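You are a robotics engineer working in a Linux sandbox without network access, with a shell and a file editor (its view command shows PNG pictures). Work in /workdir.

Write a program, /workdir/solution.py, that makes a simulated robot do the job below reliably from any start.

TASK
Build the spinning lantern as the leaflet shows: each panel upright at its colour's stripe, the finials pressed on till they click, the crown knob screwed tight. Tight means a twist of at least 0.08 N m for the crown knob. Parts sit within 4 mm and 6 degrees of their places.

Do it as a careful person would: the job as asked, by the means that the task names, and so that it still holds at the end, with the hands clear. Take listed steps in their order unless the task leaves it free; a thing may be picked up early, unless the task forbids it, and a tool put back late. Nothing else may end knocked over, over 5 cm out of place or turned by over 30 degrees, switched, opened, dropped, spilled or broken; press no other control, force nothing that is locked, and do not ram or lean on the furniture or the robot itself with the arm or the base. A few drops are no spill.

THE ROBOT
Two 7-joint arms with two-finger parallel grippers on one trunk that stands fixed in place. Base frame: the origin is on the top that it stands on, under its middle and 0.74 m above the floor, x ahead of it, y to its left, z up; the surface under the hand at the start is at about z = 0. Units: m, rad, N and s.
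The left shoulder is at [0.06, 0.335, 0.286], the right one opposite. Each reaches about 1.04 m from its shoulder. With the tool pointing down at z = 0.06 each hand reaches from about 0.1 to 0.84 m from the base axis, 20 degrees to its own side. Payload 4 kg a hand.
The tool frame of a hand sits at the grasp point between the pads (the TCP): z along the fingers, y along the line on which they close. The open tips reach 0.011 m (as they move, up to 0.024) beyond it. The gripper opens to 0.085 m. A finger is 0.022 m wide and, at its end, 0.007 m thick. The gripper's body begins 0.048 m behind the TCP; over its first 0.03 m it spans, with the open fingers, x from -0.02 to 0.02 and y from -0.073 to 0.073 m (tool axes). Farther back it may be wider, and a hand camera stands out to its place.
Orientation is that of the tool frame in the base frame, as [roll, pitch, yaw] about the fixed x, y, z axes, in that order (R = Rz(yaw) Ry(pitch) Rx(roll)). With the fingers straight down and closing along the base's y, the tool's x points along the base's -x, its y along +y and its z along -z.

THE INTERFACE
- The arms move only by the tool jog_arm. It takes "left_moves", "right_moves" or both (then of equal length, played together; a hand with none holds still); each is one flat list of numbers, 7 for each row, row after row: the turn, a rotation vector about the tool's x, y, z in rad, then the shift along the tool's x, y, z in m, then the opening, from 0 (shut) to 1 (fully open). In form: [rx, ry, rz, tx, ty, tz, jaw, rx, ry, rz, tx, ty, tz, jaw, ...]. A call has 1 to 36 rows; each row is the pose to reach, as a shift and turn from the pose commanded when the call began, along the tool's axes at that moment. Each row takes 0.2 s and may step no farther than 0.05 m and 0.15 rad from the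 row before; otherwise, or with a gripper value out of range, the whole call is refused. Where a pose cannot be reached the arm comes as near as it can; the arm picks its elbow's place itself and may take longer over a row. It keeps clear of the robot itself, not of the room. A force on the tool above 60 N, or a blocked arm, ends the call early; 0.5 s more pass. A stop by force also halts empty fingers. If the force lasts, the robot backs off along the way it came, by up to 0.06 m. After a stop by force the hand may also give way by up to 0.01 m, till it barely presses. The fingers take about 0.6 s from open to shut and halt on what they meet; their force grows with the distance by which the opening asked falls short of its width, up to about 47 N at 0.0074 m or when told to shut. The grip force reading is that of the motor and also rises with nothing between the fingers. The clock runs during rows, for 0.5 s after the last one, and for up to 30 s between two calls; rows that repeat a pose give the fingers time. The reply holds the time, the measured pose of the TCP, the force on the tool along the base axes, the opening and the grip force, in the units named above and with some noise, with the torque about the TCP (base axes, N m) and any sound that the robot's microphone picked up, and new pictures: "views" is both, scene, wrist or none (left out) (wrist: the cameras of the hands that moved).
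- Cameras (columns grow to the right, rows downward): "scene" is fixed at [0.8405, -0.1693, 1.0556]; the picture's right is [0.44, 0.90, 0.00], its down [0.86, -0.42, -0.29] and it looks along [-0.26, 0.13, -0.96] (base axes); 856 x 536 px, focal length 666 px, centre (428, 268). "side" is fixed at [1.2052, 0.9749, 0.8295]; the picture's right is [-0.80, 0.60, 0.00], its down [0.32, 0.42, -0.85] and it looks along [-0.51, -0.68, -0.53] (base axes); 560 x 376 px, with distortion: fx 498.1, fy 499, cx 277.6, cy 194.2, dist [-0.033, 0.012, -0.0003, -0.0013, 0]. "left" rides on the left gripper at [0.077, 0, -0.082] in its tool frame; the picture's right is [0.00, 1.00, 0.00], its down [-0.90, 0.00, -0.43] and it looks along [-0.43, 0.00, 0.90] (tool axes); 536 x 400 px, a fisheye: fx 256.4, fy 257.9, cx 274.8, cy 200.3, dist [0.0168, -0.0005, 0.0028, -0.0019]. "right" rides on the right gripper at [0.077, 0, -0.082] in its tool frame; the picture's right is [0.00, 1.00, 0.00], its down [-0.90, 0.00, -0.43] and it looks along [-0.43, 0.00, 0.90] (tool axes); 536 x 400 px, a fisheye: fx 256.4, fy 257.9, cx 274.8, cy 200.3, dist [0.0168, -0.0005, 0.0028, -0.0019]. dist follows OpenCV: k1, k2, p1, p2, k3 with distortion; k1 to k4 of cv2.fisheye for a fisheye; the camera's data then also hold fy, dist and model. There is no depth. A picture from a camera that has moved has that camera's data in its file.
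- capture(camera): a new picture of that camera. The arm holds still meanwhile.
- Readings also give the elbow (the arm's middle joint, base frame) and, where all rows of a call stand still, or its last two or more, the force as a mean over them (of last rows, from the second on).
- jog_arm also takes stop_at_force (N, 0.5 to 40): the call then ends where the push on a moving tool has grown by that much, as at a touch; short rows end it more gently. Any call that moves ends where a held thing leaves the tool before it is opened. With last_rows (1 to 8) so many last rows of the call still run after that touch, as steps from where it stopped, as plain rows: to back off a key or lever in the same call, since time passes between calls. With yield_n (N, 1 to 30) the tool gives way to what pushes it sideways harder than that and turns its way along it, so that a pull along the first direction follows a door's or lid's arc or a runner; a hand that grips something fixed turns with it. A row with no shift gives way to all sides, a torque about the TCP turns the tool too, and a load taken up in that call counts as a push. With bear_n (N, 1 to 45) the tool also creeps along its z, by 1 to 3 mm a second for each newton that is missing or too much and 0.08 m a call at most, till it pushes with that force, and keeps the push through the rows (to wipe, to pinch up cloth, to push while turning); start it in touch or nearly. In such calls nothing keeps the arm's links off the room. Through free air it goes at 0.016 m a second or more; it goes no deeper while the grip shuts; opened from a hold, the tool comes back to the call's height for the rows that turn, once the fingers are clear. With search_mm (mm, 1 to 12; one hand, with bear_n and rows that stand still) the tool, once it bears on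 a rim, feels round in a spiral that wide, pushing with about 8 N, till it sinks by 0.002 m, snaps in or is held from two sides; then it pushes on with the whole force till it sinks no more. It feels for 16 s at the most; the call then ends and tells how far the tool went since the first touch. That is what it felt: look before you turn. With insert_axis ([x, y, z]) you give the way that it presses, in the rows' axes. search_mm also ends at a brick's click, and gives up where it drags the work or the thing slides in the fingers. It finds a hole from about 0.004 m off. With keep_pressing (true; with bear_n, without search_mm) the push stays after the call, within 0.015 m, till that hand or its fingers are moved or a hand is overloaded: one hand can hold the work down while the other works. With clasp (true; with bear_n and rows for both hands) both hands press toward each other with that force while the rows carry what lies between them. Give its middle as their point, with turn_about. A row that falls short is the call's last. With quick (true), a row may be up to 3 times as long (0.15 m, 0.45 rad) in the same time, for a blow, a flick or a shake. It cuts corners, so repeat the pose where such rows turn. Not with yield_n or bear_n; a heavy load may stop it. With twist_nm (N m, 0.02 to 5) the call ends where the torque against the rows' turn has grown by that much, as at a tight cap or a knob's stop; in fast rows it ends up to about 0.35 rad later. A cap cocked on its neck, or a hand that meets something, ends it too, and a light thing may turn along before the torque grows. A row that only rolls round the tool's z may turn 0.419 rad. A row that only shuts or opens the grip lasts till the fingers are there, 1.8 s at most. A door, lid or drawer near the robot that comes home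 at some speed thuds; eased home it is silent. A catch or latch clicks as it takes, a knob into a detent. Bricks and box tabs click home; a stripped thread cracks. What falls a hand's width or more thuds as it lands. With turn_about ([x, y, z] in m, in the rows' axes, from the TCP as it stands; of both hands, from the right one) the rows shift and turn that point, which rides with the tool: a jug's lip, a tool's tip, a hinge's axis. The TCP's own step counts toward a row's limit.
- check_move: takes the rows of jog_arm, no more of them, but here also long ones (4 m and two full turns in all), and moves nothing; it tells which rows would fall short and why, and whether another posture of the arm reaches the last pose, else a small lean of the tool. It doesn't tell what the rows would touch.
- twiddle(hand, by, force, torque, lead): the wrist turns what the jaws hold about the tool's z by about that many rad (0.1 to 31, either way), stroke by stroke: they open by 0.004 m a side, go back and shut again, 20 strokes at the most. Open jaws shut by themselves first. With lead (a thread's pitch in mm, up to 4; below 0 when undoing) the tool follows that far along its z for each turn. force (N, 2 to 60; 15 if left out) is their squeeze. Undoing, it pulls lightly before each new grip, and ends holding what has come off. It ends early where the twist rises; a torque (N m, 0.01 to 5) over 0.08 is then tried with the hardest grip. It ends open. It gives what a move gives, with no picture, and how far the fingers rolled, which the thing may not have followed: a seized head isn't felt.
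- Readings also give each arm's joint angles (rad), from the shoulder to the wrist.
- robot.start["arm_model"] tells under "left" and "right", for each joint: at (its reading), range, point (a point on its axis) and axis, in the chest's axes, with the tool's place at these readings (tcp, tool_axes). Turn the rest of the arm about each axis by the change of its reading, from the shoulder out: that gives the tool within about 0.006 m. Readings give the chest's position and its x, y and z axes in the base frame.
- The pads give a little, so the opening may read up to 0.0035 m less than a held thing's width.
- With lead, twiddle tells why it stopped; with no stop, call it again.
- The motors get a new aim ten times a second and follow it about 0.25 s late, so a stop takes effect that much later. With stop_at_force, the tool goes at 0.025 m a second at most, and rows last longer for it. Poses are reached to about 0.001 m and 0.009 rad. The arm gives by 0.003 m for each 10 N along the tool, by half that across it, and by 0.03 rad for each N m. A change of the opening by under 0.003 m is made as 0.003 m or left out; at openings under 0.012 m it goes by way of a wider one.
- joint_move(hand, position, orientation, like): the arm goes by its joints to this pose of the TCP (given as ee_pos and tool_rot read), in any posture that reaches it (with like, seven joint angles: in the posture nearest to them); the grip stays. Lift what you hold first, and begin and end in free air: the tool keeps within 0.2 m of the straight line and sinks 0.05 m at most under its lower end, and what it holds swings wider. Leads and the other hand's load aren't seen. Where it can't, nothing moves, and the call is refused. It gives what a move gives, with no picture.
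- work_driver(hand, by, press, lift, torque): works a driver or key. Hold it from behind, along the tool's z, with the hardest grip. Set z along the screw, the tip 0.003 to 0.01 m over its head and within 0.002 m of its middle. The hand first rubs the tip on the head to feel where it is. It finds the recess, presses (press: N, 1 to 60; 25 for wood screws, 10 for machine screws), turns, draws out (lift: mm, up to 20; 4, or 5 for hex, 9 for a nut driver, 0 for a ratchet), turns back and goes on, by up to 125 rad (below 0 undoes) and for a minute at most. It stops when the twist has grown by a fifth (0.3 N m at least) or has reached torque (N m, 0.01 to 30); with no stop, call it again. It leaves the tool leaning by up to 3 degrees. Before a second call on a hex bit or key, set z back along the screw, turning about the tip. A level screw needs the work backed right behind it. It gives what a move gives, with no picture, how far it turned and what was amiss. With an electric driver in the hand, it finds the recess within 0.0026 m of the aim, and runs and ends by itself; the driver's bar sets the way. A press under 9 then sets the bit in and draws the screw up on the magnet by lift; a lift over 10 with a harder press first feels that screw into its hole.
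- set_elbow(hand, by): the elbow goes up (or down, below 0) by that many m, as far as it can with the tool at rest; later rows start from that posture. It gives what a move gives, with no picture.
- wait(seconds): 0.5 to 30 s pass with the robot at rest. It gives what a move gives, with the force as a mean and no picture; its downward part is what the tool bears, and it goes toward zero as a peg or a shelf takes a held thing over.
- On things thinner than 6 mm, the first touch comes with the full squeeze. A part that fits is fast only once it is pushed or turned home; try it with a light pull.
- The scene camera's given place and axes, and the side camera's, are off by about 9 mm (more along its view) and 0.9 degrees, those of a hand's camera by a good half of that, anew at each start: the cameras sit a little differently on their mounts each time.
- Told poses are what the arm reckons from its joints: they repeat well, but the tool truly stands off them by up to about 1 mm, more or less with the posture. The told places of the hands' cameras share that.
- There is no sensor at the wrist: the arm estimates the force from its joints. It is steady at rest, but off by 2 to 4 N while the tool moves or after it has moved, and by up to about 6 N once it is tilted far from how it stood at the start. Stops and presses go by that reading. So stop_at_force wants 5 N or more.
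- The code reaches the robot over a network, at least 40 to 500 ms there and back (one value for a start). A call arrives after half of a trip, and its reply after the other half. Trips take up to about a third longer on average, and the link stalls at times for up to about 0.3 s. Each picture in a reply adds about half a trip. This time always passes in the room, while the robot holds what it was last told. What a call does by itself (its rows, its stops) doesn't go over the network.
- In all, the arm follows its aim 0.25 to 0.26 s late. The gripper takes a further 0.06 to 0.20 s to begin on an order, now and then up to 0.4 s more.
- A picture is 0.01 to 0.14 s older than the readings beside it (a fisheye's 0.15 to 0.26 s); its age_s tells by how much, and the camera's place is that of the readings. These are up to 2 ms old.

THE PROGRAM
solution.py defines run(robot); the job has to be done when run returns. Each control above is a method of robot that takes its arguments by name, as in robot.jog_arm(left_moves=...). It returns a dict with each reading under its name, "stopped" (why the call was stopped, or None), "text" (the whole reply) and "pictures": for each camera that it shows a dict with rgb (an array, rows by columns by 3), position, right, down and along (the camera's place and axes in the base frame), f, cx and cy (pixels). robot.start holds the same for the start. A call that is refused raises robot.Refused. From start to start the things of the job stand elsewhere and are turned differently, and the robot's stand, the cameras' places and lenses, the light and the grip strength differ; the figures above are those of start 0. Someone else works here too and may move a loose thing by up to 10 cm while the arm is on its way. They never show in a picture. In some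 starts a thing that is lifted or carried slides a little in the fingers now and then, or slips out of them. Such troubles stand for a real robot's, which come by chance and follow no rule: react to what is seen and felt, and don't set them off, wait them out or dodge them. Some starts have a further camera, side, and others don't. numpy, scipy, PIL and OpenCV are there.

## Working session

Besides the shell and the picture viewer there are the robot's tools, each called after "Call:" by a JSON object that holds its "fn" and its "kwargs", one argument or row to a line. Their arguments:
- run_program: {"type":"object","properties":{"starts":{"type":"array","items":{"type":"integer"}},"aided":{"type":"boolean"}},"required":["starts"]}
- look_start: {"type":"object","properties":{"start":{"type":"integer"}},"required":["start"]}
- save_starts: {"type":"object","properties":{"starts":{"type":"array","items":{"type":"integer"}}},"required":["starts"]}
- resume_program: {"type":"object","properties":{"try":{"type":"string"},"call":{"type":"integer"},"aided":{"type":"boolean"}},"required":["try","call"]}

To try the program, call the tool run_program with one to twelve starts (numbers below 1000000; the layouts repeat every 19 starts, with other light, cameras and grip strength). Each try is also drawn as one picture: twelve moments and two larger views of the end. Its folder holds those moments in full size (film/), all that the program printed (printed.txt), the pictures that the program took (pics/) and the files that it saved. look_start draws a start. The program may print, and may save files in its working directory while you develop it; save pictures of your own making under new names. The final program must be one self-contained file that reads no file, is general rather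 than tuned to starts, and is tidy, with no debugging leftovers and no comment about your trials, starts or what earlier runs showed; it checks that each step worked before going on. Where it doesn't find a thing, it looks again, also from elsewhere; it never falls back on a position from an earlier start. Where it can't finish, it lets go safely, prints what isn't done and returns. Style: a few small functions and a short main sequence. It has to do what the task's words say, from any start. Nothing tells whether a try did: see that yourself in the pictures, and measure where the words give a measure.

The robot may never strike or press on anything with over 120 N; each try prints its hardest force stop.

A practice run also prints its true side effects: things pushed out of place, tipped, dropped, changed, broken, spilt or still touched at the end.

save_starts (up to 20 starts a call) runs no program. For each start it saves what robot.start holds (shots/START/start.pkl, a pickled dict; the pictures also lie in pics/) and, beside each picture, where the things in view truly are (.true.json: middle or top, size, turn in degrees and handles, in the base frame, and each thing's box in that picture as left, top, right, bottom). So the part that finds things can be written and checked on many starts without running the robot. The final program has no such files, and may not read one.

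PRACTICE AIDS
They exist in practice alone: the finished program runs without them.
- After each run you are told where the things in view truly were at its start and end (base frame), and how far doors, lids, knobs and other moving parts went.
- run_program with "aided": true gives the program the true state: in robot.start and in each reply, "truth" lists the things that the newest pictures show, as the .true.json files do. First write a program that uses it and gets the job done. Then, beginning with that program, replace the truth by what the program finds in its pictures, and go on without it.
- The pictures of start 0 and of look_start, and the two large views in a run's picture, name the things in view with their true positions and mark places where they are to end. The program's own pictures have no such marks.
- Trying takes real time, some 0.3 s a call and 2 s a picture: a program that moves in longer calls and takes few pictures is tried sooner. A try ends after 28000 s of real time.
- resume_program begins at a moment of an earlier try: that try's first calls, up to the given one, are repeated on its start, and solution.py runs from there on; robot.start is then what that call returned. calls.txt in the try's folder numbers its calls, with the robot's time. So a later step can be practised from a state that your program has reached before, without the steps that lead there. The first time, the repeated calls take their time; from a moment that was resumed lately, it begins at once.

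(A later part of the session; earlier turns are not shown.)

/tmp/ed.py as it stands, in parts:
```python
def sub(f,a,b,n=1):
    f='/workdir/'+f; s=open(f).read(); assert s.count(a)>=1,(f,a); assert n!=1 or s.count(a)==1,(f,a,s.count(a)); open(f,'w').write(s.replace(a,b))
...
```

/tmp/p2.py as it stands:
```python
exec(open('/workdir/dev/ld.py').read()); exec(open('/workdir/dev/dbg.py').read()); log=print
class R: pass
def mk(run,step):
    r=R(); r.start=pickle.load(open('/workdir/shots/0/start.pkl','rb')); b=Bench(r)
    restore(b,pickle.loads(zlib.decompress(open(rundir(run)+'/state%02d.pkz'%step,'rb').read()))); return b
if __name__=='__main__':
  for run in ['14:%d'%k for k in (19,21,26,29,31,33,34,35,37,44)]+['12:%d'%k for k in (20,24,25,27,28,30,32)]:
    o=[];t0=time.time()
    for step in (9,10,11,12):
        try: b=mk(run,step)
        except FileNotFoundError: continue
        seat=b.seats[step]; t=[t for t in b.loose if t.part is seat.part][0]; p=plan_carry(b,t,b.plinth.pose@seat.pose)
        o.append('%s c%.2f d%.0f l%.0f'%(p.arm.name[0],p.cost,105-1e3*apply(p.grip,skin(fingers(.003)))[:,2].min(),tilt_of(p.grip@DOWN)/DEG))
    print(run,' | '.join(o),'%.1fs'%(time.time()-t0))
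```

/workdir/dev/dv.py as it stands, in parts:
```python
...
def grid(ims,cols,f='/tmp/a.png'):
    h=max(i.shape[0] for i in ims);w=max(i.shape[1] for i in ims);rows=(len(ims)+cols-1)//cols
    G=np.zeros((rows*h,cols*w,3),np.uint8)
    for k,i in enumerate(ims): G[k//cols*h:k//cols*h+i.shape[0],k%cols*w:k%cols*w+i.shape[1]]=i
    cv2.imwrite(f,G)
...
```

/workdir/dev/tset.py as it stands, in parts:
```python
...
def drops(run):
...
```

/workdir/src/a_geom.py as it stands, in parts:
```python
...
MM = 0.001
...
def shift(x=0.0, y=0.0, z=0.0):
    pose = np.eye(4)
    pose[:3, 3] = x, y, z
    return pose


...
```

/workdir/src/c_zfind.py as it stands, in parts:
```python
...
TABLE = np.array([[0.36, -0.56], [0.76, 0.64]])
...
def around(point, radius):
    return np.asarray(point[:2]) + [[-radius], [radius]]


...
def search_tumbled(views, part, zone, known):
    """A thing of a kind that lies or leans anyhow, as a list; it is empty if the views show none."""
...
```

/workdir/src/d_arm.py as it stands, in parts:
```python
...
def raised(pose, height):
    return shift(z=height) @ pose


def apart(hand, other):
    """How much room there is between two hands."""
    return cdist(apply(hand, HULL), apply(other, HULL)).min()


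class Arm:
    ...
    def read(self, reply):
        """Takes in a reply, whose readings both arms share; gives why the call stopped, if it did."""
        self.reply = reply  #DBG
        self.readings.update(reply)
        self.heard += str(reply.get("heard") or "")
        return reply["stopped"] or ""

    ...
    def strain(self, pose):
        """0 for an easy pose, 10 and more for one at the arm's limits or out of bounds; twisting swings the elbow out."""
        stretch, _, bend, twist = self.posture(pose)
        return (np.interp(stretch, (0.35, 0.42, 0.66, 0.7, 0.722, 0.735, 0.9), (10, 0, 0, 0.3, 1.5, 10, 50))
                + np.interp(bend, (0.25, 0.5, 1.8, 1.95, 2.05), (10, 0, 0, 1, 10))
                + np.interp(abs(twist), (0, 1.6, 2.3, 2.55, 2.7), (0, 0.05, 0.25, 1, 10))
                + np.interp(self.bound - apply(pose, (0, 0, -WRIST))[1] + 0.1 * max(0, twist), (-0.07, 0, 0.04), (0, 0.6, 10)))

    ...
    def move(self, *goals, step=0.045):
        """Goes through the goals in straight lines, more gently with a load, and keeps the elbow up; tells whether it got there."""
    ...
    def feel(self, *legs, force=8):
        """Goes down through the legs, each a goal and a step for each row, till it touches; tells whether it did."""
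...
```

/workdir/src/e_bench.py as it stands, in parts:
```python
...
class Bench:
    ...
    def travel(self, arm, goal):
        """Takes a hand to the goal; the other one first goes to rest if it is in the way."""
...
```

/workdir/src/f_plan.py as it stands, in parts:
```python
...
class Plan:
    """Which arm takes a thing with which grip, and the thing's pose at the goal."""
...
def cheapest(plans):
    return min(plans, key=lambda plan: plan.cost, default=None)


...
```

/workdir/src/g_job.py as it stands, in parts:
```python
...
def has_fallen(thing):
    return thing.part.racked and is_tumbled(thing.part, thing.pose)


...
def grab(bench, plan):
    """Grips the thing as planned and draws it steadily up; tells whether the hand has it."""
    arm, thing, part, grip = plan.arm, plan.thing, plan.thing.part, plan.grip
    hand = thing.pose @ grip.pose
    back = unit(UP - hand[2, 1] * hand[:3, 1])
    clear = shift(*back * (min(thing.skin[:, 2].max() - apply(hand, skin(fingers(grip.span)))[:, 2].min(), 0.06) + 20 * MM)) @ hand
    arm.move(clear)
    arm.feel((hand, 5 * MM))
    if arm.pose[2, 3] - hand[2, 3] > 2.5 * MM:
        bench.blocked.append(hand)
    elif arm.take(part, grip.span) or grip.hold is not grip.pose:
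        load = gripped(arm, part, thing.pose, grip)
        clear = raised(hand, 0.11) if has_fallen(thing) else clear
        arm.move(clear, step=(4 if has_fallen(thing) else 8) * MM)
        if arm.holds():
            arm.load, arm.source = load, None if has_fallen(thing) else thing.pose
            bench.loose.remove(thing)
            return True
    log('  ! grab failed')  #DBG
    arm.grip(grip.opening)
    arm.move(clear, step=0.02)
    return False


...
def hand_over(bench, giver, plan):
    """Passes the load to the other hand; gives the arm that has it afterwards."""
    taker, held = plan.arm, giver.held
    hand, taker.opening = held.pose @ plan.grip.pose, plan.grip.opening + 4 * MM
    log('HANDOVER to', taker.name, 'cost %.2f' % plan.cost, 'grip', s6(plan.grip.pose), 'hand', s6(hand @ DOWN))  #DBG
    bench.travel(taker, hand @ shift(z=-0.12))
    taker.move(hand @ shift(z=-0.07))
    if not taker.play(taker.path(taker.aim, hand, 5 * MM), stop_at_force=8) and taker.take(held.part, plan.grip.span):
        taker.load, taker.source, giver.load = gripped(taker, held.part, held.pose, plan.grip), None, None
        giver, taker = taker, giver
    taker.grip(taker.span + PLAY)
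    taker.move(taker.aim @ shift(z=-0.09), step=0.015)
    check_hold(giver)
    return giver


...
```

```bash
cd /workdir; cat src/f_plan.py; cat dev/dbg.py dev/x_drop.py
```

```text
# ---------------------------------------------------------------- planning a grip

PAD = 11 * MM  # half a finger's width
PINCH = 8 * MM  # from the finger tips to the middle of the grip
PLAY = 12 * MM  # by which the fingers open wider than a part
CROWDING = {0: 10, 2 * MM: 6, 4 * MM: 1.5, 8 * MM: 0.5, 14 * MM: 0.15}  # the cost of coming so near to another thing
AWKWARD = 8  # the cost from which a grip is not worth having
CARRY = 0.17  # the height at which a part passes over all others
ROCK = 18 * DEG  # from this tilt a small round part rocks onto its foot by itself


class Grip:
    """A hand's pose in a part's frame, the span of the part between its fingers, and what speaks against it.

    Where shutting the fingers swings the part into line, hold is the hand's pose in its frame afterwards."""

    def __init__(self, pose, span, cost=0.0, opening=None, hold=None):
        self.pose, self.span, self.cost = pose, span, cost
        self.opening, self.hold = opening or span + PLAY, pose if hold is None else hold


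class Plan:
    """Which arm takes a thing with which grip, and the thing's pose at the goal."""

    def __init__(self, cost, arm, thing, grip, goal=None):
        self.cost, self.arm, self.thing, self.grip, self.goal = cost, arm, thing, grip, goal


def cheapest(plans):
    return min(plans, key=lambda plan: plan.cost, default=None)


@cache
def hand_skin(opening):
    """Points on a hand that is open by so many mm, and the headroom that each of them needs."""
    points = skin(fingers(opening * MM), 4 * MM)
    return np.vstack([HAND_SKIN, points]), np.repeat([20 * MM, -0.5 * MM], [len(HAND_SKIN), len(points)])


class Rating:
    """Rates a hand's pose by the strain on the arm and by how near the open hand comes to other things.

    Behind a panel there is just room for a finger, so the drum and its wheel don't count there."""

    def __init__(self, bench, thing, carry):
        passed = [thing] + [other for other in bench.built if other.part in (DRUM, VANE) and thing.part.flat]
        self.reliefs, self.carry = [(bench.relief(margin, passed), cost) for margin, cost in CROWDING.items()], carry
        self.blocked = bench.blocked

    def __call__(self, arm, pose, grip):
        hand = pose @ grip.pose
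        strain = max(arm.strain(hand), arm.strain(raised(hand, max(0, self.carry - pose[2, 3]))))
        if strain > 20 or hand[2, 2] > 0.2:
            return strain + 30
        body, headroom = hand_skin(round(grip.opening / MM))
        points = apply(hand, body)
        spots, heights = cells(points), points[:, 2] - headroom
        repeats = sum(np.linalg.norm((hand - old)[:3, 3]) < 0.02 and abs(hand[:3, 1] @ old[:3, 1]) > 0.95 for old in self.blocked)
        return strain + 3 * abs(hand[2, 1]) + 4 * repeats + sum(cost for relief, cost in self.reliefs if np.any(relief[spots] > heights))


def crossing(arm, pose):
    """The cost of reaching over to the other arm's side."""
    return np.interp(pose[1, 3] * arm.side, (-0.45, -0.3, 0, 0.1), (10, 2, 0.2, 0))


def from_tips(tips, gap):
    """The pose of a hand that is open by the gap and points down the z of a frame between its finger tips."""
    return tips @ DOWN @ shift(z=-finger_reach(gap))


def grip_sets(part):
    """The proper grips, leaning about the line on which the fingers close, as lists that differ in their yaw alone. A deep grip is the safer one."""
    yaws = np.array([90, 270] if part.flat else range(0, 360, 90 if part is POST else 15)) * DEG
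    for lean in np.array([0] if part is KNOB else [0, 10, -10, 20, -20, 30, -30, 40, -40]) * DEG:
        for aside, higher in product((21 * MM, -21 * MM), (0, 7 * MM, 19 * MM)) if part.flat else [(0, 0)]:
            tips = shift(aside - PINCH * np.sin(lean), 0, part.tips + higher + PAD * abs(np.sin(lean))) @ turn(y=lean)
            cost = (lean / (30 * DEG)) ** 2 * (1.3 if lean > 0 else 1) + 60 * higher
            yield yaws, [Grip(from_tips(turn(z=yaw) @ tips, part.width), part.width, cost) for yaw in yaws]


def plan_carry(bench, thing, goal):
    """The easiest way to bring a standing thing to the goal, or to a pose that looks the same."""
    rate, period, plans = Rating(bench, thing, CARRY), thing.part.period, []
    for arm, (yaws, grips) in product(bench.arms, grip_sets(thing.part)):
        cost = grips[0].cost + crossing(arm, thing.pose)
        if not plans or cost < cheapest(plans).cost:
            take, put = (np.array([rate(arm, pose, grip) for grip in grips]) for pose in (thing.pose, goal))
            turns = yaws - yaws[:, None]
            costs = take[:, None] + put + (1000 * np.abs(wrap(turns, period)) if period else 0)
            first, last = np.unravel_index(costs.argmin(), costs.shape)
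            plans.append(Plan(cost + costs.min(), arm, thing, grips[first], goal @ turn(z=turns[first, last])))
    return cheapest(plans)


def plan_watch(watcher, hands, target):
    """A pose from which a hand's camera sees a target under the other hand, best along the line on which that one's fingers close."""
    options = []
    for bearing, distance, height, side in product(np.arange(30, 151, 15) * DEG * watcher.side, (0.2, 0.24, 0.28), (0.15, 0.22), (1, -1)):
        out, height = np.array([np.cos(bearing), np.sin(bearing), 0]), height + max(0, 0.12 - target[2])
        roll = turn(x=side * (np.arctan2(distance, height) - 33 * DEG))
        pose = hand_pose(target + out * distance + UP * height, bearing - side * np.pi / 2) @ roll @ shift(-0.037, 0, 0.0815)
        crowding = np.interp(min(apart(pose, hand) for hand in hands), (ROOM, 1.5 * ROOM), (20, 0)) + np.interp(pose[0, 3], (0.33, 0.38), (5, 0))
        options.append((watcher.strain(pose) + crowding + 5 * np.hypot(distance, height) - 3 * min(0.85, abs(out @ hands[-1][:3, 1])), pose))
    return min(options, key=lambda option: option[0])[1]


# ---------------------------------------------------------------- planning for round parts that lie

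def belly_down(pose):
    """A round part's pose, turned about its axis so that its x points up."""
    return pose @ turn(z=np.arctan2(pose[2, 1], pose[2, 0]))


def lying_grips(part, tilts, edges, cost=0.0):
    """Grips on a lying part, in its belly-down frame, with the wrist tilted toward its tip and the fingers' edge so far from its foot."""
    for (tilt, edge), flip in product(zip(tilts, edges), QUARTERS[::2]):
        tips = shift(PAD * abs(np.sin(tilt)) - 7 * MM, 0, edge + PAD * np.cos(tilt)) @ turn(y=np.pi / 2 - tilt) @ flip
        yield Grip(from_tips(tips, part.width), part.width, cost)


def crosswise_grips(part):
    """Narrow grips from above on a lying part, at any angle to it, for where there is no room at its sides."""
    for yaw, aside in product(range(0, 360, 15), (0, 6 * MM, -6 * MM)):
        tips = shift(-7 * MM, 0, part.slices[0]) @ turn(y=np.pi / 2) @ turn(z=yaw * DEG)
        across = apply(inv(tips), part.bulk.points)[:, 1]
        span, cost = np.ptp(across), 4.5 + abs(np.sin(2 * yaw * DEG)) + 60 * abs(aside)
        yield Grip(from_tips(tips @ shift(aside, across.min() + span / 2), span), span, cost, span + 7 * MM)


def free_spots(bench, thing):
    """The nearest places on the boards with room for a part, else the place under it."""
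    relief = bench.relief(24 * MM + thing.part.size.max() / 2, [thing])
    spots = np.array([(x, y, BOARD) for x in np.arange(0.46, 0.66, 0.03) for y in np.arange(-0.4, 0.55, 0.03)])
    spots = spots[(relief[cells(spots)] < BOARD + MM) & (cv2.erode(bench.ground, np.ones((25, 25)))[cells(spots)] > BOARD - MM)]
    spots = spots[np.linalg.norm(spots - thing.middle, axis=1).argsort()[:12]]
    return [shift(*spot) for spot in spots] or [shift(*thing.middle[:2], bench.relief(2 * MM, [thing])[cells(thing.skin)].max())]


def plan_stand(bench, thing):
    """The easiest way to set a lying round part on its foot, or else to lay it down where that can be done."""
    part, rate, plans = thing.part, Rating(bench, thing, 0.05), []
    spots = free_spots(bench, thing)
    tipped = shift(x=-part.width / 2) @ turn(y=-ROCK) @ shift(x=part.width / 2)
    standing = [spot @ turn(z=yaw * DEG) @ tipped for spot in spots for yaw in range(0, 360, 30)]
    lying = [spot @ shift(z=part.width / 2) @ turn(z=-np.pi / 2) @ turn(y=-np.pi / 2) for spot in spots]
    tilts = np.array([22, 30, 38, 46]) * DEG
    edges = (2 * MM - (part.width / 2 - 7 * MM + 2 * PAD * np.sin(tilts)) * np.sin(ROCK)) / np.cos(ROCK)
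    options = [(lying_grips(part, tilts, edges), standing), (crosswise_grips(part), lying)]
    options += [(lying_grips(part, np.arange(-30, 31, 15) * DEG, [edge] * 5, 2.5 + 100 * edge), lying) for edge in (-3 * MM, 2 * MM, 6 * MM)]
    for grips, goals in options:
        takes = [(grip.cost + crossing(arm, thing.pose) + rate(arm, thing.pose, grip), arm, grip) for grip, arm in product(grips, bench.arms)]
        for take, arm, grip in sorted(takes, key=lambda take: take[0])[:4]:
            plans += [Plan(take + crossing(arm, goal) + rate(arm, goal, grip), arm, thing, grip, goal) for goal in goals]
    return cheapest(plans)


# ---------------------------------------------------------------- planning for long parts that have fallen

def edge_grips(thing, slants):
    """Grips on a panel's edges. At a slant, one finger reaches under the edge and the other meets the upper face."""
    part = thing.part
    middle = QUARTERS[0 if thing.pose[2, 0] > 0 else 2] @ shift(z=part.size[2] / 2)
    for way, along, slant, depth, flip in product(range(4), (0, 30, -30), slants, np.array([4.5, 6, 9, 14, 25]) * MM, QUARTERS[1::2]):
        edge = middle @ turn(x=way * np.pi / 2) @ shift(0, along * MM, part.size[2 - way % 2] / 2)
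        hold = from_tips(edge @ shift(z=-depth) @ flip, part.width)
        cost = (0, 0.7, 1.4, 0.7)[way] + abs(along) / 100 + 0.008 / depth + (slant / (55 * DEG)) ** 2
        opening = 3 * MM + (part.width + 2 * MM + depth * np.sin(slant)) / np.cos(slant)
        tips = edge @ shift(x=-part.width / 2) @ turn(y=slant) @ shift(opening / 2 - 3 * MM, 0, -depth) @ flip
        if opening < 0.06:
            yield Grip(from_tips(tips, opening), part.width, cost, opening, hold) if slant else Grip(hold, part.width, cost)


def rod_grips(part):
    """Grips across the thick stretch of a post or spindle, with the fingers' corners so far past its axis."""
    span, heights, turns = (part.width, (55, 40, 70), 4) if part is POST else (10 * MM, (36, 24), 12)
    for yaw, lean, height, past in product(range(turns), (90, 70, 110, 50, 130), heights, np.array([4, 7.5, 14]) * MM):
        for sign in (1, -1):
            slope = sign * lean * DEG
            tips = turn(z=2 * np.pi * yaw / turns) @ shift(sign * (PAD * abs(np.cos(slope)) - past), 0, height * MM) @ turn(y=slope)
            yield Grip(from_tips(tips, span), span, 0.7 + 2 * np.cos(slope) ** 2 + abs(height - heights[0]) / 40 + 0.004 / past)


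def makeshift_grips(thing, slants=(0,)):
    """All the grips that hold a long part, whether or not it can be fitted with them."""
    proper = [grip for _, grips in grip_sets(thing.part) for grip in grips]
    return proper + list(edge_grips(thing, np.array(slants) * DEG) if thing.part.flat else rod_grips(thing.part))


def plan_salvage(bench, thing, pose):
    """The easiest grip on a fallen part that lies at the pose."""
    rate, grips = Rating(bench, thing, 0.12), makeshift_grips(Thing(thing.part, pose), (0, 25, 42, 55, 65, 73))
    return cheapest(Plan(grip.cost + crossing(arm, pose) + rate(arm, pose, grip), arm, thing, grip) for grip, arm in product(grips, bench.arms))


def plan_drag(bench, thing):
    """How to drag a panel that lies flat, by a finger on its middle, till an edge stands out where it can be gripped."""
    relief, firm = bench.relief(4 * MM, [thing]), cv2.erode(bench.ground, np.ones((13, 13)))
    normal = thing.pose[:3, 0] * np.sign(thing.pose[2, 0])
    level = shift(*thing.middle) @ turn(*np.cross(normal, UP)) @ shift(*-thing.middle) @ thing.pose
    rate, plans = Rating(bench, thing, 0), []
    for bearing, distance in product(np.arange(0, 360, 45) * DEG, np.arange(0.025, 0.19, 0.025)):
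        step = apply(turn(z=bearing), (distance, 0, 0))
        swept = np.vstack([thing.skin + share * step for share in np.linspace(0, 1, 8)])
        swept = swept[thing.part.bulk.distance(apply(inv(thing.pose), swept)) > 5 * MM]
        height = firm[cells(np.array([thing.middle + step]))][0]
        goal = shift(*step[:2], height + thing.part.width / 2 - thing.middle[2]) @ level
        overhang = np.mean(bench.ground[cells(apply(goal, thing.part.skin))] < height - 6 * MM)
        if overhang > 0.1 and np.all(relief[cells(swept)] < swept[:, 2] + 3 * MM):
            cost = plan_salvage(bench, thing, goal).cost + 8 * distance
            for arm, yaw in product(bench.arms, range(0, 360, 45)):
                grip = Grip(inv(thing.pose) @ from_tips(shift(*thing.middle + normal * 1.5 * MM) @ turn(z=yaw * DEG), 0), 0, opening=MM)
                ease = max(rate(arm, pose, grip) for pose in (thing.pose, shift(*step) @ thing.pose))
                plans.append(Plan(cost + ease + crossing(arm, goal), arm, thing, grip, goal))
    return cheapest(plans)


def plan_fitting(bench, arm, goal):
    """How well the part in a hand can be brought to the goal as it is held."""
    part, grip, rate = arm.load.part, Grip(inv(arm.load.pose), arm.span), Rating(bench, arm.held, CARRY)
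    depth = part.size[2] - apply(grip.pose, (0, 0, finger_reach(arm.span)))[2]
    cost = AWKWARD * (depth < 12 * MM or tilt_of(grip.pose @ DOWN) > 43 * DEG)
    goals = [goal @ turn(z=yaw) for yaw in np.arange(0, 6.2, part.period or 15 * DEG)]
    return cheapest(Plan(cost + rate(arm, goal, grip), arm, arm.held, grip, goal) for goal in goals)


def plan_handover(bench, giver, goal, meetings=None):
    """The other hand's grip on a held part, if it can be one that suits the goal, and the part's pose as it changes hands."""
    taker, held, rate = bench.other(giver), giver.held, Rating(bench, giver.held, 0)
    own, at_goal = Grip(inv(giver.load.pose), giver.span), Rating(bench, held, CARRY)
    options = [(AWKWARD + grip.cost, grip) for grip in makeshift_grips(held)]
    for _, grips in grip_sets(held.part):
        ease = min(at_goal(taker, goal, grip) for grip in grips)
        options += [(ease + grip.cost, grip) for grip in grips]
    fist = cKDTree(apply(own.pose, hand_skin(round(own.opening / MM))[0]))
    roomy = (option for option in sorted(options, key=lambda option: option[0])
             if fist.query(apply(option[1].pose, hand_skin(round(option[1].opening / MM))[0]), distance_upper_bound=12 * MM)[0].min() > 12 * MM)
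    meetings = meetings or [shift(0.52, bench.board[1, 3] + aside, 0.25) @ turn(x=-giver.side * lean * DEG) @ turn(z=yaw * DEG) @ DOWN @ giver.load.pose
                            for aside, lean, yaw in product((0.15, 0.25), (15, 45, 75), range(0, 360, 45))]
    offers = [(rate(giver, pose, own), pose) for pose in meetings]
    return cheapest(Plan(cost + offer + rate(taker, pose, grip) + 3 * max(0, (pose @ grip.pose)[1, 2] * taker.side + 0.3), taker, held, grip, pose)
                    for cost, grip in islice(roomy, 60) for offer, pose in offers)


import pickle
def A(*a): return np.array(a,float)
def s6(p): 
    s=to_six(p); return '[%.1f %.1f %.1f | %.1f %.1f %.1f]'%(*(s[:3]*1e3),*(s[3:]/DEG))
np.set_printoptions(precision=4,suppress=True,linewidth=200)
NV=[0]
def keep(H,view):
    NV[0]+=1; view.n=NV[0]
    log('  view',NV[0],H.name)
    with open('views%d.pkl'%(NV[0]//50),'ab') as f:
        pickle.dump(dict(n=NV[0],rgb=view.rgb.astype(np.uint8),focal=view.focal,centre=view.centre,fisheye=view.fisheye,tool=view.tool,camera=H.camera,gap=H.gap,hand=H.name),f)
def note_fit(label,view,part,pose,found,blockers=None):
    log('  fit',label,part.name,'v%d'%view.n,'sup %.2f/%d'%(found.support,found.count),'d',s6(inv(pose)@found.pose),'at',s6(found.pose))
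    with open('fits.pkl','ab') as f:
        pickle.dump(dict(label=label,n=view.n,part=part.name,start=pose,pose=found.pose,support=found.support,blockers=[([(s.points,s.tint) for s in b],w) for b,w in view.blockers]),f)
def log(*a):
    with open('log.txt','a') as f: print(*a,file=f)
def st(H,label='',full=False):
    new={k:v for k,v in H.reply.items() if not k.startswith(('left','right','chest')) and k not in('stopped','text','time','pictures','truth','stops so far') and v}
    q=H.reply[H.name+'_joint angles']; why=H.reply['stopped'] or ''
    if 'as much as was asked' in why: why='TOUCH '+why[11:17]
    log('   ',H.name[0],'#%d'%CALLS[0],label,'t',H.reply['time'],'p',H.pose[:3,3],'err',s6(inv(H.aim)@H.pose),'gap',H.gap,H.reply[H.name+'_gripper_force'],'F',np.array(H.reply[H.name+'_ft_force']),'q6 %.1f q7 %.1f ey %.2f'%(q[5],q[6],H.reply[H.name+'_elbow'][1]),'sw %.2f tw %.1f'%(H.swivel,H.posture(H.pose)[3]),why[:200],new or '')
    if full: log('      TEXT',' | '.join(l for l in H.reply['text'].split('\n') if not l.startswith(('left_','right_','chest','time')))[:700], H.reply[H.name+'_moment'])
CALLS=[0]
class Counted:
    def __init__(s,r): s.r=r; s.start=r.start; s.Refused=r.Refused
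    def __getattr__(s,n):
        f=getattr(s.r,n)
        def g(**k):
            CALLS[0]+=1; return f(**k)
        return g
import io,base64,zlib,traceback,time
ALLP={p.name:p for p in [PLINTH,*KIT]}
def flat(bench):
    T={id(t):i for i,t in enumerate(bench.loose+bench.built)}
    return dict(calls=CALLS[0],nv=NV[0],things=[(t.part.name,t.pose) for t in bench.loose+bench.built],nloose=len(bench.loose),ground=bench.ground.astype(np.float16),board=bench.board,
        arms=[dict(camera=a.camera,aim=a.aim,opening=a.opening,bound=a.bound) for a in bench.arms],seats=[(s.pose,T.get(id(s.thing))) for s in bench.seats])
def save_state(bench,seat):
    i=bench.seats.index(seat); log('STEP',i,seat.part.name,'call',CALLS[0],'cpu %.0f'%time.process_time(),'wall %.0f'%(time.time()-T0))
    open('state%02d.pkz'%i,'wb').write(zlib.compress(pickle.dumps(flat(bench))))
def restore(bench,d):
    CALLS[0]=d['calls']; NV[0]=d['nv']; T=[Thing(ALLP[n],p) for n,p in d['things']]
    bench.loose,bench.built=T[:d['nloose']],T[d['nloose']:]; bench.plinth=bench.built[0]; bench.ground=d['ground'].astype(np.float32); bench.board=d.get('board')
    for a,e in zip(bench.arms,d['arms']): a.__dict__.update(e)
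    bench.seats=leaflet(bench)
    for s in bench.seats:
        for p,i in d['seats']:
            if i is not None and T[i].part is s.part and np.linalg.norm((p-s.pose)[:3,3])<.005: s.thing=T[i]
RESUME=None
T0=time.time()
def run(robot):
    bench=Bench(Counted(robot))
    if RESUME: restore(bench,pickle.loads(zlib.decompress(base64.b64decode(RESUME))))
    for job in (build,clear_hands):
        try: job(bench)
        except Trouble as t: print('Not done:',t); log('TROUBLE',t)
        except Exception:
            log(traceback.format_exc()); print(traceback.format_exc()[-400:])
    log('END wall %.0f'%(time.time()-T0))
# harness: drops long parts on purpose, to practise picking them up again (no lantern is built)
ORDER=[9,5,10,2]; TRIALS=1
_take=Arm.take
SHOOT=[False]
def take(self,part,span):
    if SHOOT[0]: self.snap()
    r=_take(self,part,span)
    if SHOOT[0]: self.snap()
    return r
Arm.take=take
def drop(bench,arm,rng,seat,gentle):
    part=arm.load.part; goal=bench.plinth.pose@seat.pose
    far=bench.board[1,3]+.06 if part.flat else bench.plinth.pose[1,3]+.3
    near=bench.plinth.pose[1,3]+(-.08 if part.flat else .08)
    p=A(rng.uniform(.5,.62),rng.uniform(*sorted((far,near))),0)
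    if gentle and part.flat: p[1]=bench.board[1,3]+.12
    hand=raised(hand_pose(p,np.pi+rng.uniform(-1.2,1.2)),arm.pose[2,3]-arm.held.skin[:,2].min()+(0.02 if gentle else rng.uniform(.05,.14)))
    bench.travel(arm,hand); check_hold(arm); log('DROP',part.name,s6(arm.held.pose)); arm.load=None; arm.grip(.05); arm.move(raised(arm.aim,.03))
    bench.look_for(part,arm.pose[:3,3])
def build(bench):
    bench.survey(); bench.seats=leaflet(bench); rng=np.random.default_rng(int(abs(bench.plinth.pose[0,3])*1e7))
    for k,i in enumerate(ORDER):
        seat=bench.seats[i]; part=seat.part; goal=bench.plinth.pose@seat.pose; log('STEP',i,part.name,'call',CALLS[0],'wall %.0f'%(time.time()-T0))
        try:
            SHOOT[0]=False; plan=pick(bench,part,goal); src=plan.thing.pose
            for t in range(TRIALS):
                drop(bench,plan.arm,rng,seat,k==2); SHOOT[0]=True
                plan=pick(bench,part,goal); log('SALVAGED',part.name)
            a=plan.arm; a.source=min((src@turn(z=y) for y in (0,np.pi)),key=lambda s:a.strain(s@inv(a.load.pose))); put_back(bench,a)
        except (Trouble,Slip) as t:
            log('FAILED',part.name,repr(t))
            for a in bench.arms:
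                if a.load: a.load=None; a.grip(.04)
```

```bash
cd /workdir; cat /tmp/t2.py; echo ------; cat dev/tset.py; echo ------; cat /tmp/t1.py; echo -----; cat dev/ld.py dev/dv.py; echo ----; cat /tmp/ed.py; cat dev/resume.sh
```

```text
exec(open('/workdir/dev/tset.py').read())
log=lambda *a: None
ims=[]
for run in sys.argv[1:]:
  for label,part,vs,known,c in drops(run):
    t0=time.time(); T=search_tumbled(vs,part,around(c,.17).clip(*TABLE),known); dt=time.time()-t0
    if T:
        f=fit(vs,part.solids,T[0].pose,(.1,)*6,(2,)); print(label,s6(T[0].pose),'%.2f/%d'%(f.support,f.count),'%.1fs'%dt)
        ims.append(overlay(max(vs,key=lambda v:len(outline(v,part.solids,T[0].pose)[0])),[(part.solids,T[0].pose)],size=250,label=label))
    else: print(label,'none','%.1fs'%dt)
grid(ims,5)
------
# test set for the tumbled finder: (label, part, views, known, zone)
exec(open('/tmp/p2.py').read().split("if __name__")[0])
import re
def p6(s): v=np.array([float(x) for x in s.replace('|',' ').split()]); return from_six(np.r_[v[:3]*1e-3,v[3:]*DEG])
def drops(run):
    d=rundir(run); L=open(d+'/log.txt').read().split('\n'); V=runviews(d); known=[]; out=[]; surveyed=False
    for i,l in enumerate(L):
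        if l.startswith('STEP'): surveyed=True
        m=re.match(r'calibrated left \[(.*?)\]',l)
        if m: known.append(Thing(PLINTH,p6(m[1])))
        m=re.match(r'found (.*?) \[(.*?)\]',l)
        if m and not surveyed: known.append(Thing(ALLP[m[1]],p6(m[2])))
        m=re.match(r'PICK (.*?) (left|right) cost.* at \[(.*?)\] goal',l)
        if m:
            p=p6(m[3]); known=[t for t in known if not (t.part.name==m[1] and np.linalg.norm((t.pose-p)[:3,3])<.02)]
        m=re.match(r'DROP (.*?) \[(.*?)\]',l)
        if m:
            ns=[int(x.split()[1]) for x in L[i:i+16] if x.startswith('  view')][:NVIEW]; vs=[V[n] for n in ns]
            c=np.mean([v.tool[:3,3] for v in vs],0)+(.033,0,0)
            out.append(('%s %s'%(run,m[1]),ALLP[m[1]],vs,list(known),c))
    return out
NVIEW=3
------
exec(open('/workdir/dev/ld.py').read())
import time
ims=[];out={}
for run,step,name,ns,pt in [('12:22',9,'blue panel',(62,63,64),(.508,-.129)),('12:44',10,'green panel',(68,69,70),(.515,-.14)),('14:23',10,'green panel',(78,79,80),(.494,-.097)),('14:36',9,'blue panel',(63,64,65),(.477,-.325)),('16:46',12,'red panel',(76,77,78),(.52,-.016))]:
    V=runviews(rundir(run)); loose,built,d=state(run,step); part=PARTS[name]
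    loose=[t for t in loose if t.part is not part]
    views=[V[n] for n in ns]; t0=time.time(); print(run)
    T=search_tumbled(views,part,around(A(*pt),0.15).clip(*TABLE),loose+built); print('  t %.1f'%(time.time()-t0))
    for t in T:
        print('  middle',apply(t.pose,(0,0,part.size[2]/2))*1e3,'lowest %.1f'%(1e3*apply(t.pose,part.bulk.points)[:,2].min()),'normal tilt %.1f'%(np.arccos(abs(t.pose[2,0]))/DEG)); out[run]=t.pose
        ims+=[overlay(v,[(part.solids,t.pose)],size=200,pad=20,label=run) for v in views]
grid(ims,8); pickle.dump(out,open('/tmp/fallen.pkl','wb'))
-----
import os,glob as _g
for f in sorted(_g.glob('/workdir/src/*.py'))+['/workdir/dev/dv.py']:
    exec(compile(open(f).read(),f,'exec'))
# offline helpers; exec'd after the src parts
import json,glob,pickle,sys
def load(f):
    d=json.load(open(f[:-4]+'.json')); d={k:(np.array(v) if isinstance(v,list) else v) for k,v in d.items()}
    d['rgb']=cv2.imread(f)[:,:,::-1].copy(); return d
def overlay(view,items,size=420,pad=12,label='',box=None,edges=False):
    outs=[outline(view,s,p) for s,p in items]
    allp=np.vstack([o[2] for o in outs]+([view.project(p[:3,3])[None] for s,p in items] if not sum(len(o[2]) for o in outs) else []))
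    lo,hi=(allp.min(0)-pad,allp.max(0)+pad) if box is None else (np.array(box[:2]),np.array(box[2:]))
    c=(lo+hi)/2; sc=size/max(hi-lo)
    M=np.array([[sc,0,size/2-sc*c[0]],[0,sc,size/2-sc*c[1]]])
    im=cv2.warpAffine(view.rgb.astype(np.uint8)[:,:,::-1],M,(size,size),flags=cv2.INTER_CUBIC)
    for o in outs:
        if not len(o[2]): continue
        off,w=find_edges(view,o[1],o[2],o[3],2)
        for p,e,ww in zip(o[2],off,w):
            q=(p*sc+M[:,2]); cv2.circle(im,(int(q[0]*16),int(q[1]*16)),16,(255,255,0) if ww>.4 and abs(e)<1 else (255,0,255),-1,cv2.LINE_AA,4)
    cv2.putText(im,label,(3,14),0,0.45,(0,0,0),3);cv2.putText(im,label,(3,14),0,0.45,(255,255,255),1)
    return im
def grid(ims,cols,f='/tmp/a.png'):
    h=max(i.shape[0] for i in ims);w=max(i.shape[1] for i in ims);rows=(len(ims)+cols-1)//cols
    G=np.zeros((rows*h,cols*w,3),np.uint8)
    for k,i in enumerate(ims): G[k//cols*h:k//cols*h+i.shape[0],k%cols*w:k%cols*w+i.shape[1]]=i
    cv2.imwrite(f,G)
def plane(view,o,ex,ey,w,h,res,g=0.005):
    u=np.arange(-w,w,res); v=np.arange(h,-h,-res)
    P=o+u[None,:,None]*ex+v[:,None,None]*ey
    im=view.colours(view.project(P)).astype(np.uint8)[:,:,::-1].copy()
    for k in range(-int(w/g),int(w/g)+1):
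        for j in range(-int(h/g),int(h/g)+1):
            x,y=int(round((k*g+w)/res)),int(round((h-j*g)/res))
            cv2.circle(im,(x,y),1 if (k%2 or j%2) else 2,(255,255,0) if k and j else (255,0,255),-1)
    return im
def s6(p): 
    s=to_six(p); return '[%.1f %.1f %.1f | %.2f %.2f %.2f]'%(*(s[:3]*1e3),*(s[3:]/DEG))
def A(*a): return np.array(a,float)
np.set_printoptions(precision=3,suppress=True,linewidth=200)
def told(p):
    return shift(*p['position'])@turn(*Rotation.from_matrix(np.array([p['right'],p['down'],p['along']]).T).as_rotvec())
CORR0={'left':from_six(np.r_[A(.243,-.7,1.26)*1e-3,A(.397,.127,.043)*DEG]),'right':from_six(np.r_[A(-1.543,5.927,11.44)*1e-3,A(-.36,-.318,.443)*DEG])}
def V0(f):
    p=load('/workdir/runs/'+f+'.png'); return View(p,told(p)@CORR0[f.split('_')[-1]])
def VS(s): return View(s['pic'],s['pose']@MOUNT@CORR0[s['hand']])
def tune(fn,par,groups,free=None,its=(4,3,2,2),prior=1.5):
    """groups: [views,pose,slack]"""
    from scipy.spatial import cKDTree
    names=free or list(par); p0=np.array([par[k] for k in names],float); p=p0.copy()
    mk=lambda p: fn(**{**par,**dict(zip(names,p))})
    xs=[np.zeros(6) for g in groups]
    for g in groups:
        g[0]=[v for v in g[0] if len(outline(v,mk(p),g[1])[0])>30]
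        g.append(fit(g[0],mk(p),g[1],g[2]).pose); g[2]=np.asarray(g[2])*np.repeat([MM,DEG],3)
    for g,x in zip(groups,xs): x[:]=to_six(inv(g[1])@g[3])/g[2]
    for reach in its:
        M=mk(p);E=[]
        for gi,g in enumerate(groups):
            for v in g[0]:
                pts,ti,px,n=outline(v,M,g[1]@from_six(xs[gi]*g[2])); off,w=find_edges(v,ti,px,n,reach); E.append((gi,v,px+off[:,None]*n,w,px,n))
        def res(z):
            M=mk(z[:len(p)]);o=[]
            for gi,v,goal,w,px0,n0 in E:
                g=groups[gi]; pts,ti,px,n=outline(v,M,g[1]@from_six(z[len(p)+6*gi:len(p)+6*gi+6]*g[2]))
                d,j=cKDTree(np.c_[px,n*3]).query(np.c_[px0,n0*3]); o.append(np.sum((px[j]-goal)*n[j],1)*(d<2.5))
            return np.concatenate(o)
        z=np.r_[p,np.concatenate(xs)]; w=np.concatenate([e[3] for e in E]); r=res(z)
        hs=np.r_[np.full(len(p),.15),np.concatenate([np.minimum(1,np.array([2e-4]*3+[3e-3]*3)/g[2]) for g in groups])]
        J=np.array([(res(z+h*a)-res(z-h*a))/2/h for h,a in zip(hs,np.eye(len(z)))]).T
        W=np.r_[np.full(len(p),1/prior**2),np.ones(6*len(groups))]; z0=np.r_[p0,np.zeros(6*len(groups))];st=np.zeros(len(z))
        for sc in(reach,1.5,1,.7,.7):
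            t=w/(1+((r+J@st)/sc)**2)**2
            st=-np.linalg.solve(J.T*t@J+np.diag(W),J.T@(t*r)+W*(z-z0))
        z+=st;p=z[:len(p)];xs=list(z[len(p):].reshape(-1,6))
    print(fn.__name__,{k:round(float(v),2) for k,v in zip(names,p)})
    ims=[]
    for g,x in zip(groups,xs):
        g[3]=g[1]@from_six(x*g[2]); print('   ',s6(g[3]),round(fit(g[0],mk(p),g[3],g[2]/np.repeat([MM,DEG],3),reaches=(2,)).support,2))
        ims+=[overlay(v,[(mk(p),g[3])],size=290) for v in g[0]]
    return ims
def dataset(k):
    d=glob.glob(f'/workdir/runs/00[56]_start{k}')[0]
    S=pickle.load(open(d+'/shots.pkl','rb'))
    for s in S:
        v=View(s['pic'],s['pose']@MOUNT); v.tool=s['pose']; v.blockers=[(fingers(s['gap']),s['pose'])]; s['view']=v
    tr=json.load(open(f'/workdir/shots/{k}/pics/000_scene.true.json'))['things']
    return S,tr
def stream(f):
    out=[]
    with open(f,'rb') as h:
        while True:
            try: out.append(pickle.load(h))
            except EOFError: return out
PARTS={p.name:p for p in [PLINTH,*KIT]}
def runviews(d):
    V={}
    for s in [s for f in sorted(glob.glob(d+'/views*.pkl')) for s in stream(f)]:
        v=View(dict(rgb=s['rgb'],f=s['focal'][0],fy=s['focal'][1],cx=s['centre'][0],cy=s['centre'][1],dist=s['fisheye'],model='fisheye'),s['tool']@s['camera'])
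        v.tool=s['tool'];v.gap=s['gap'];v.hand=s['hand'];v.n=s['n'];v.hands=v.blockers=[(fingers(s['gap']),s['tool'])];V[s['n']]=v
    return V
def blk(f): return [([Solid(p,t) for p,t in b],w) for b,w in f['blockers']]
def rundir(a):
    r,k=a.split(':'); return glob.glob(f'/workdir/runs/{int(r):03d}_*start{k}')[0]
def state(a,step):
    import zlib
    d=pickle.loads(zlib.decompress(open(rundir(a)+'/state%02d.pkz'%step,'rb').read()))
    T=[Thing(PARTS[n],p) for n,p in d['things']]; return T[:d['nloose']],T[d['nloose']:],d
def log(*a): print(*a)
----
def sub(f,a,b,n=1):
    f='/workdir/'+f; s=open(f).read(); assert s.count(a)>=1,(f,a); assert n!=1 or s.count(a)==1,(f,a,s.count(a)); open(f,'w').write(s.replace(a,b))
def between(f,a,b,new):
    f='/workdir/'+f; s=open(f).read(); i=s.index(a); j=s.index(b,i+1) if b else len(s); open(f,'w').write(s[:i]+new+s[j:])
#!/bin/bash
# usage: resume.sh run_dir step [extra]  -> builds solution.py that resumes there, prints the call number
cd /workdir; f=$(printf "%s/state%02d.pkz" $1 $2); echo "RESUME='$(base64 -w0 $f)'" > /tmp/res.py; dev/build.sh dev/dbg.py /tmp/res.py $3; grep "^STEP $2 " $1/log.txt
```

```bash
cd /workdir; cat > /tmp/e1.py <<'E'
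exec(open('/tmp/ed.py').read())
sub('src/f_plan.py',"(0, 25, 42, 55, 65, 73))","(0, 25, 40, 50, 57))")
sub('src/f_plan.py',"""for aside, lean, yaw in product((0.15, 0.25), (15, 45, 75), range(0, 360, 45))]
    offers = [(rate(giver, pose, own), pose) for pose in meetings]
    return cheapest(Plan(cost + offer + rate(taker, pose, grip) + 3 * max(0, (pose @ grip.pose)[1, 2] * taker.side + 0.3), taker, held, grip, pose)
                    for cost, grip in islice(roomy, 60) for offer, pose in offers)""","""for aside, lean, yaw in product((0.15, 0.25, 0.35), (15, 45, 75), range(0, 360, 45))]

    def effort(arm, pose, grip):
        hand = pose @ grip.pose
        return rate(arm, pose, grip) + arm.strain(hand @ shift(z=-BACK_OFF)) + 3 * max(0, hand[1, 2] * arm.side + 0.3) * (arm is taker)

    offers = [(effort(giver, pose, own), pose) for pose in meetings]
    return cheapest(Plan(cost + offer + effort(taker, pose, grip), taker, held, grip, pose) for cost, grip in islice(roomy, 60) for offer, pose in offers)""")
sub('src/f_plan.py',"ROCK = 18","BACK_OFF = 0.09  # how far a hand stands back before and after a part changes hands\nROCK = 18")
sub('src/g_job.py',"""    bench.travel(taker, hand @ shift(z=-0.12))
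    taker.move(hand @ shift(z=-0.07))
""","""    bench.travel(taker, hand @ shift(z=-BACK_OFF - 0.01))
    taker.move(hand @ shift(z=-0.07))
""")
sub('src/g_job.py',"taker.move(taker.aim @ shift(z=-0.09), step=0.015)","taker.move(taker.aim @ shift(z=-BACK_OFF), step=0.015)")
sub('src/g_job.py',"""    arm.move(clear)
    arm.feel((hand, 5 * MM))
""","""    arm.move(at_least(clear, arm.aim) if has_fallen(thing) else clear)
    arm.feel((clear, 5 * MM), (hand, 5 * MM))
""")
sub('src/g_job.py',"""    arm.move(clear, step=0.02)
    return False""","""    arm.move(at_least(clear, raised(arm.aim, 0.01)), step=0.02)
    return False""")
sub('src/d_arm.py',"def apart(hand, other):",'''def at_least(pose, other):
    """The pose, raised to the height of the other if that is higher."""
    return raised(pose, max(0, (other - pose)[2, 3]))


def apart(hand, other):''')
E
python3 /tmp/e1.py; cat > /tmp/t3.py <<'E'
exec(open('/workdir/dev/tset.py').read())
ims=[]
for run in sys.argv[1:]:
  for label,part,vs,known,c in drops(run):
    if part.name in ('blue panel','post'):
      for v in vs:
        im=cv2.resize(v.rgb.astype(np.uint8)[:,:,::-1],None,fx=.75,fy=.75).copy(); cv2.putText(im,label,(3,14),0,0.45,(255,255,255),1); ims.append(im)
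grid(ims,3)
E
python3 /tmp/t3.py 17:0 17:7
```

```text
(no output)
```

View /tmp/a.png

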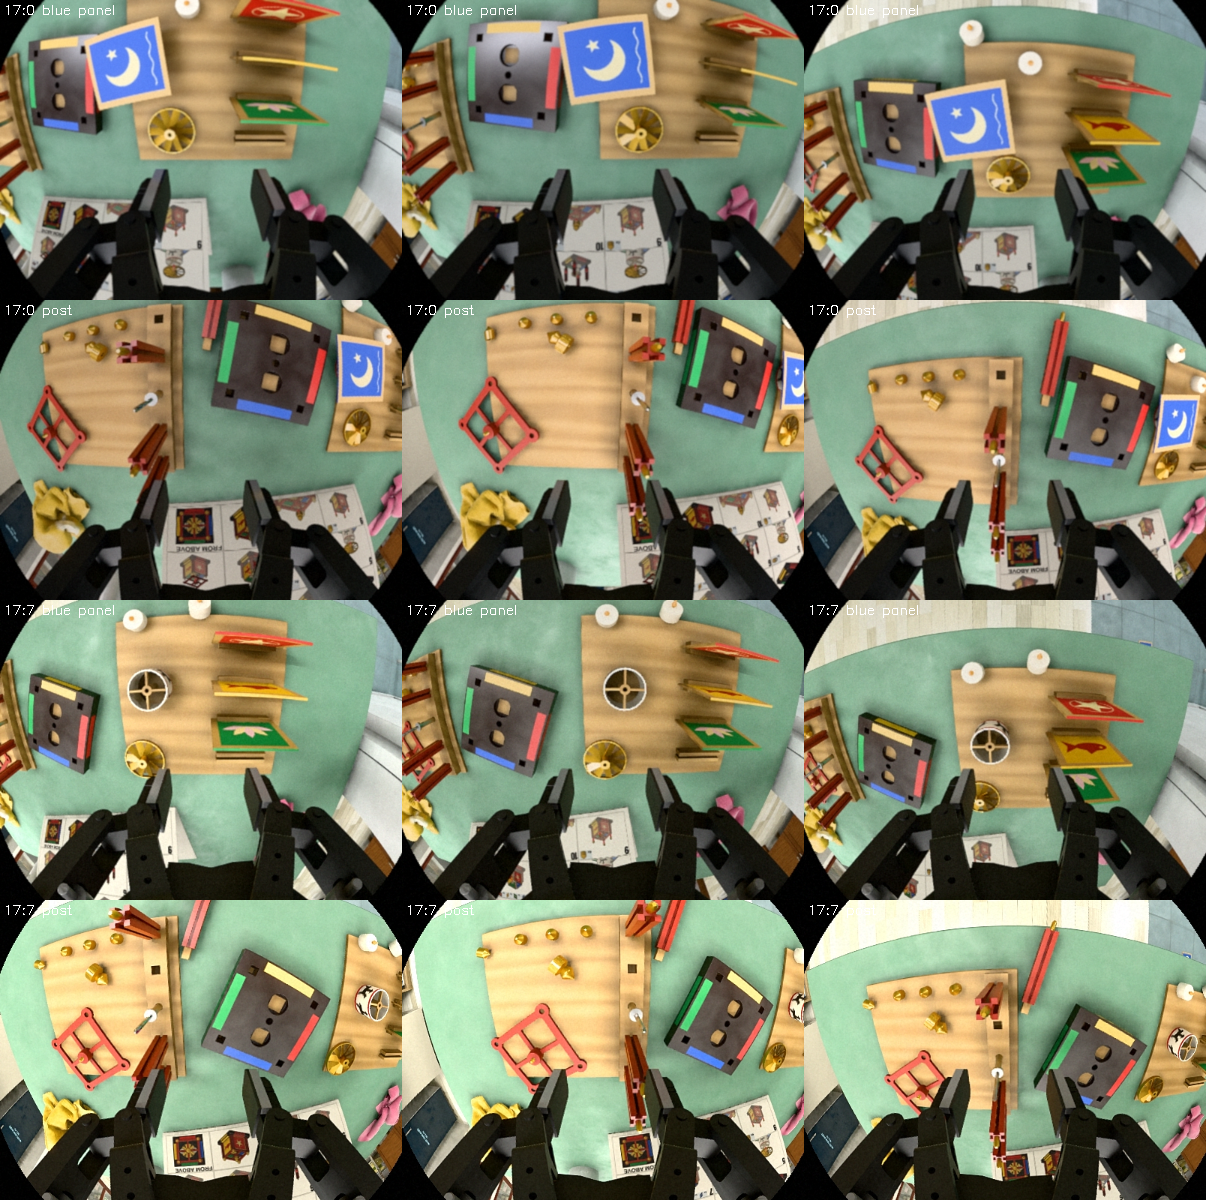

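```bash
cd /workdir; cat > /tmp/t4.py <<'E'
exec(open('/workdir/dev/tset.py').read())
for run in sys.argv[1:]:
  for label,part,vs,known,c in drops(run):
    if part.name in ('blue panel','post'):
        print(label,c,[ (v.pose[:3,3]*1e3).round().tolist() for v in vs])
        T=search_tumbled(vs,part,around(c,.17).clip(*TABLE),known)
E
python3 /tmp/t4.py 17:0 17:7; grep -h -A12 "^DROP blue" runs/017_start0/log.txt | cut -c1-150 | head -5; ls runs/017_start0; grep -h -i "blue panel\|post" runs/017_start0/printed.txt | head
```

```text
17:0 blue panel [ 0.5779 -0.1964  0.2094] [[585.0, -246.0, 283.0], [585.0, -144.0, 282.0], [666.0, -195.0, 283.0]]
   tumbled? blue panel [577.5 -85.7 15.8 | 45.2 60.2 -73.6] 0.85 0.31/585
   tumbled? blue panel [612.2 -97.8 99.7 | 4.8 -111.9 102.0] 0.59 0.13/396
   tumbled? blue panel [638.1 -146.5 121.5 | -8.6 5.6 -172.1] 0.38 0.18/291
17:0 post [0.5544 0.1437 0.2101] [[571.0, 93.0, 290.0], [572.0, 193.0, 290.0], [652.0, 143.0, 289.0]]
   tumbled? post [716.9 64.1 -13.6 | -25.3 25.4 172.9] 0.65 0.38/55
   tumbled? post [585.9 103.4 45.3 | -72.4 74.4 -82.5] 0.57 0.53/203
   tumbled? post [643.6 138.2 226.5 | 161.1 -10.3 30.1] 0.43 0.52/99
17:7 blue panel [ 0.5993 -0.1675  0.2096] [[612.0, -216.0, 297.0], [613.0, -115.0, 297.0], [694.0, -166.0, 297.0]]
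   tumbled? blue panel [730.4 -362.5 114.7 | -70.6 -9.7 -6.7] 0.03 0.21/90
   tumbled? blue panel [729.2 -240.5 135.1 | 19.5 16.0 -177.5] 0.01 0.22/17
   tumbled? blue panel [439.1 -48.5 260.4 | -135.6 -95.0 1.5] 0.00 0.26/28
17:7 post [0.6059 0.206  0.21  ] [[619.0, 153.0, 290.0], [619.0, 254.0, 289.0], [699.0, 203.0, 288.0]]
   tumbled? post [658.1 176.4 34.6 | 61.1 55.2 54.1] 0.55 0.43/141
   tumbled? post [711.5 190.5 193.2 | 142.3 104.1 -16.9] 0.41 0.35/78
   tumbled? post [654.2 195.5 117.3 | -83.6 143.2 -37.7] 0.26 0.33/150
DROP blue panel [565.5 -214.4 131.6 | -0.0 0.0 144.1]
    r #75 play1  t 148.7 p [ 0.578  -0.1972  0.2164] err [-0.4 0.1 0.1 | -0.0 -0.0 0.1] gap 0.0501 0.1 F [0.2 0.9 0. ] q6 1.2 q7 0.7 ey -0.28 sw -0.06
    r #76 play2  t 149.8 p [ 0.5781 -0.1964  0.2467] err [0.3 -0.2 -0.2 | -0.0 0.1 0.1] gap 0.0501 0.1 F [ 1.2 -0.9  0.1] q6 1.3 q7 0.7 ey -0.29 sw -0
    r #77 play10  t 152.5 p [ 0.5183 -0.247   0.2096] err [0.2 0.6 0.4 | 0.3 0.0 0.1] gap 0.0501 0.3 F [1.2 0.4 1.1] q6 1.1 q7 -0.1 ey -0.28 sw 0.06 t
  view 20 right
calls.txt
film
film.png
fits.pkl
log.txt
pics
printed.txt
solution.py
views0.pkl
views1.pkl
views2.pkl
```

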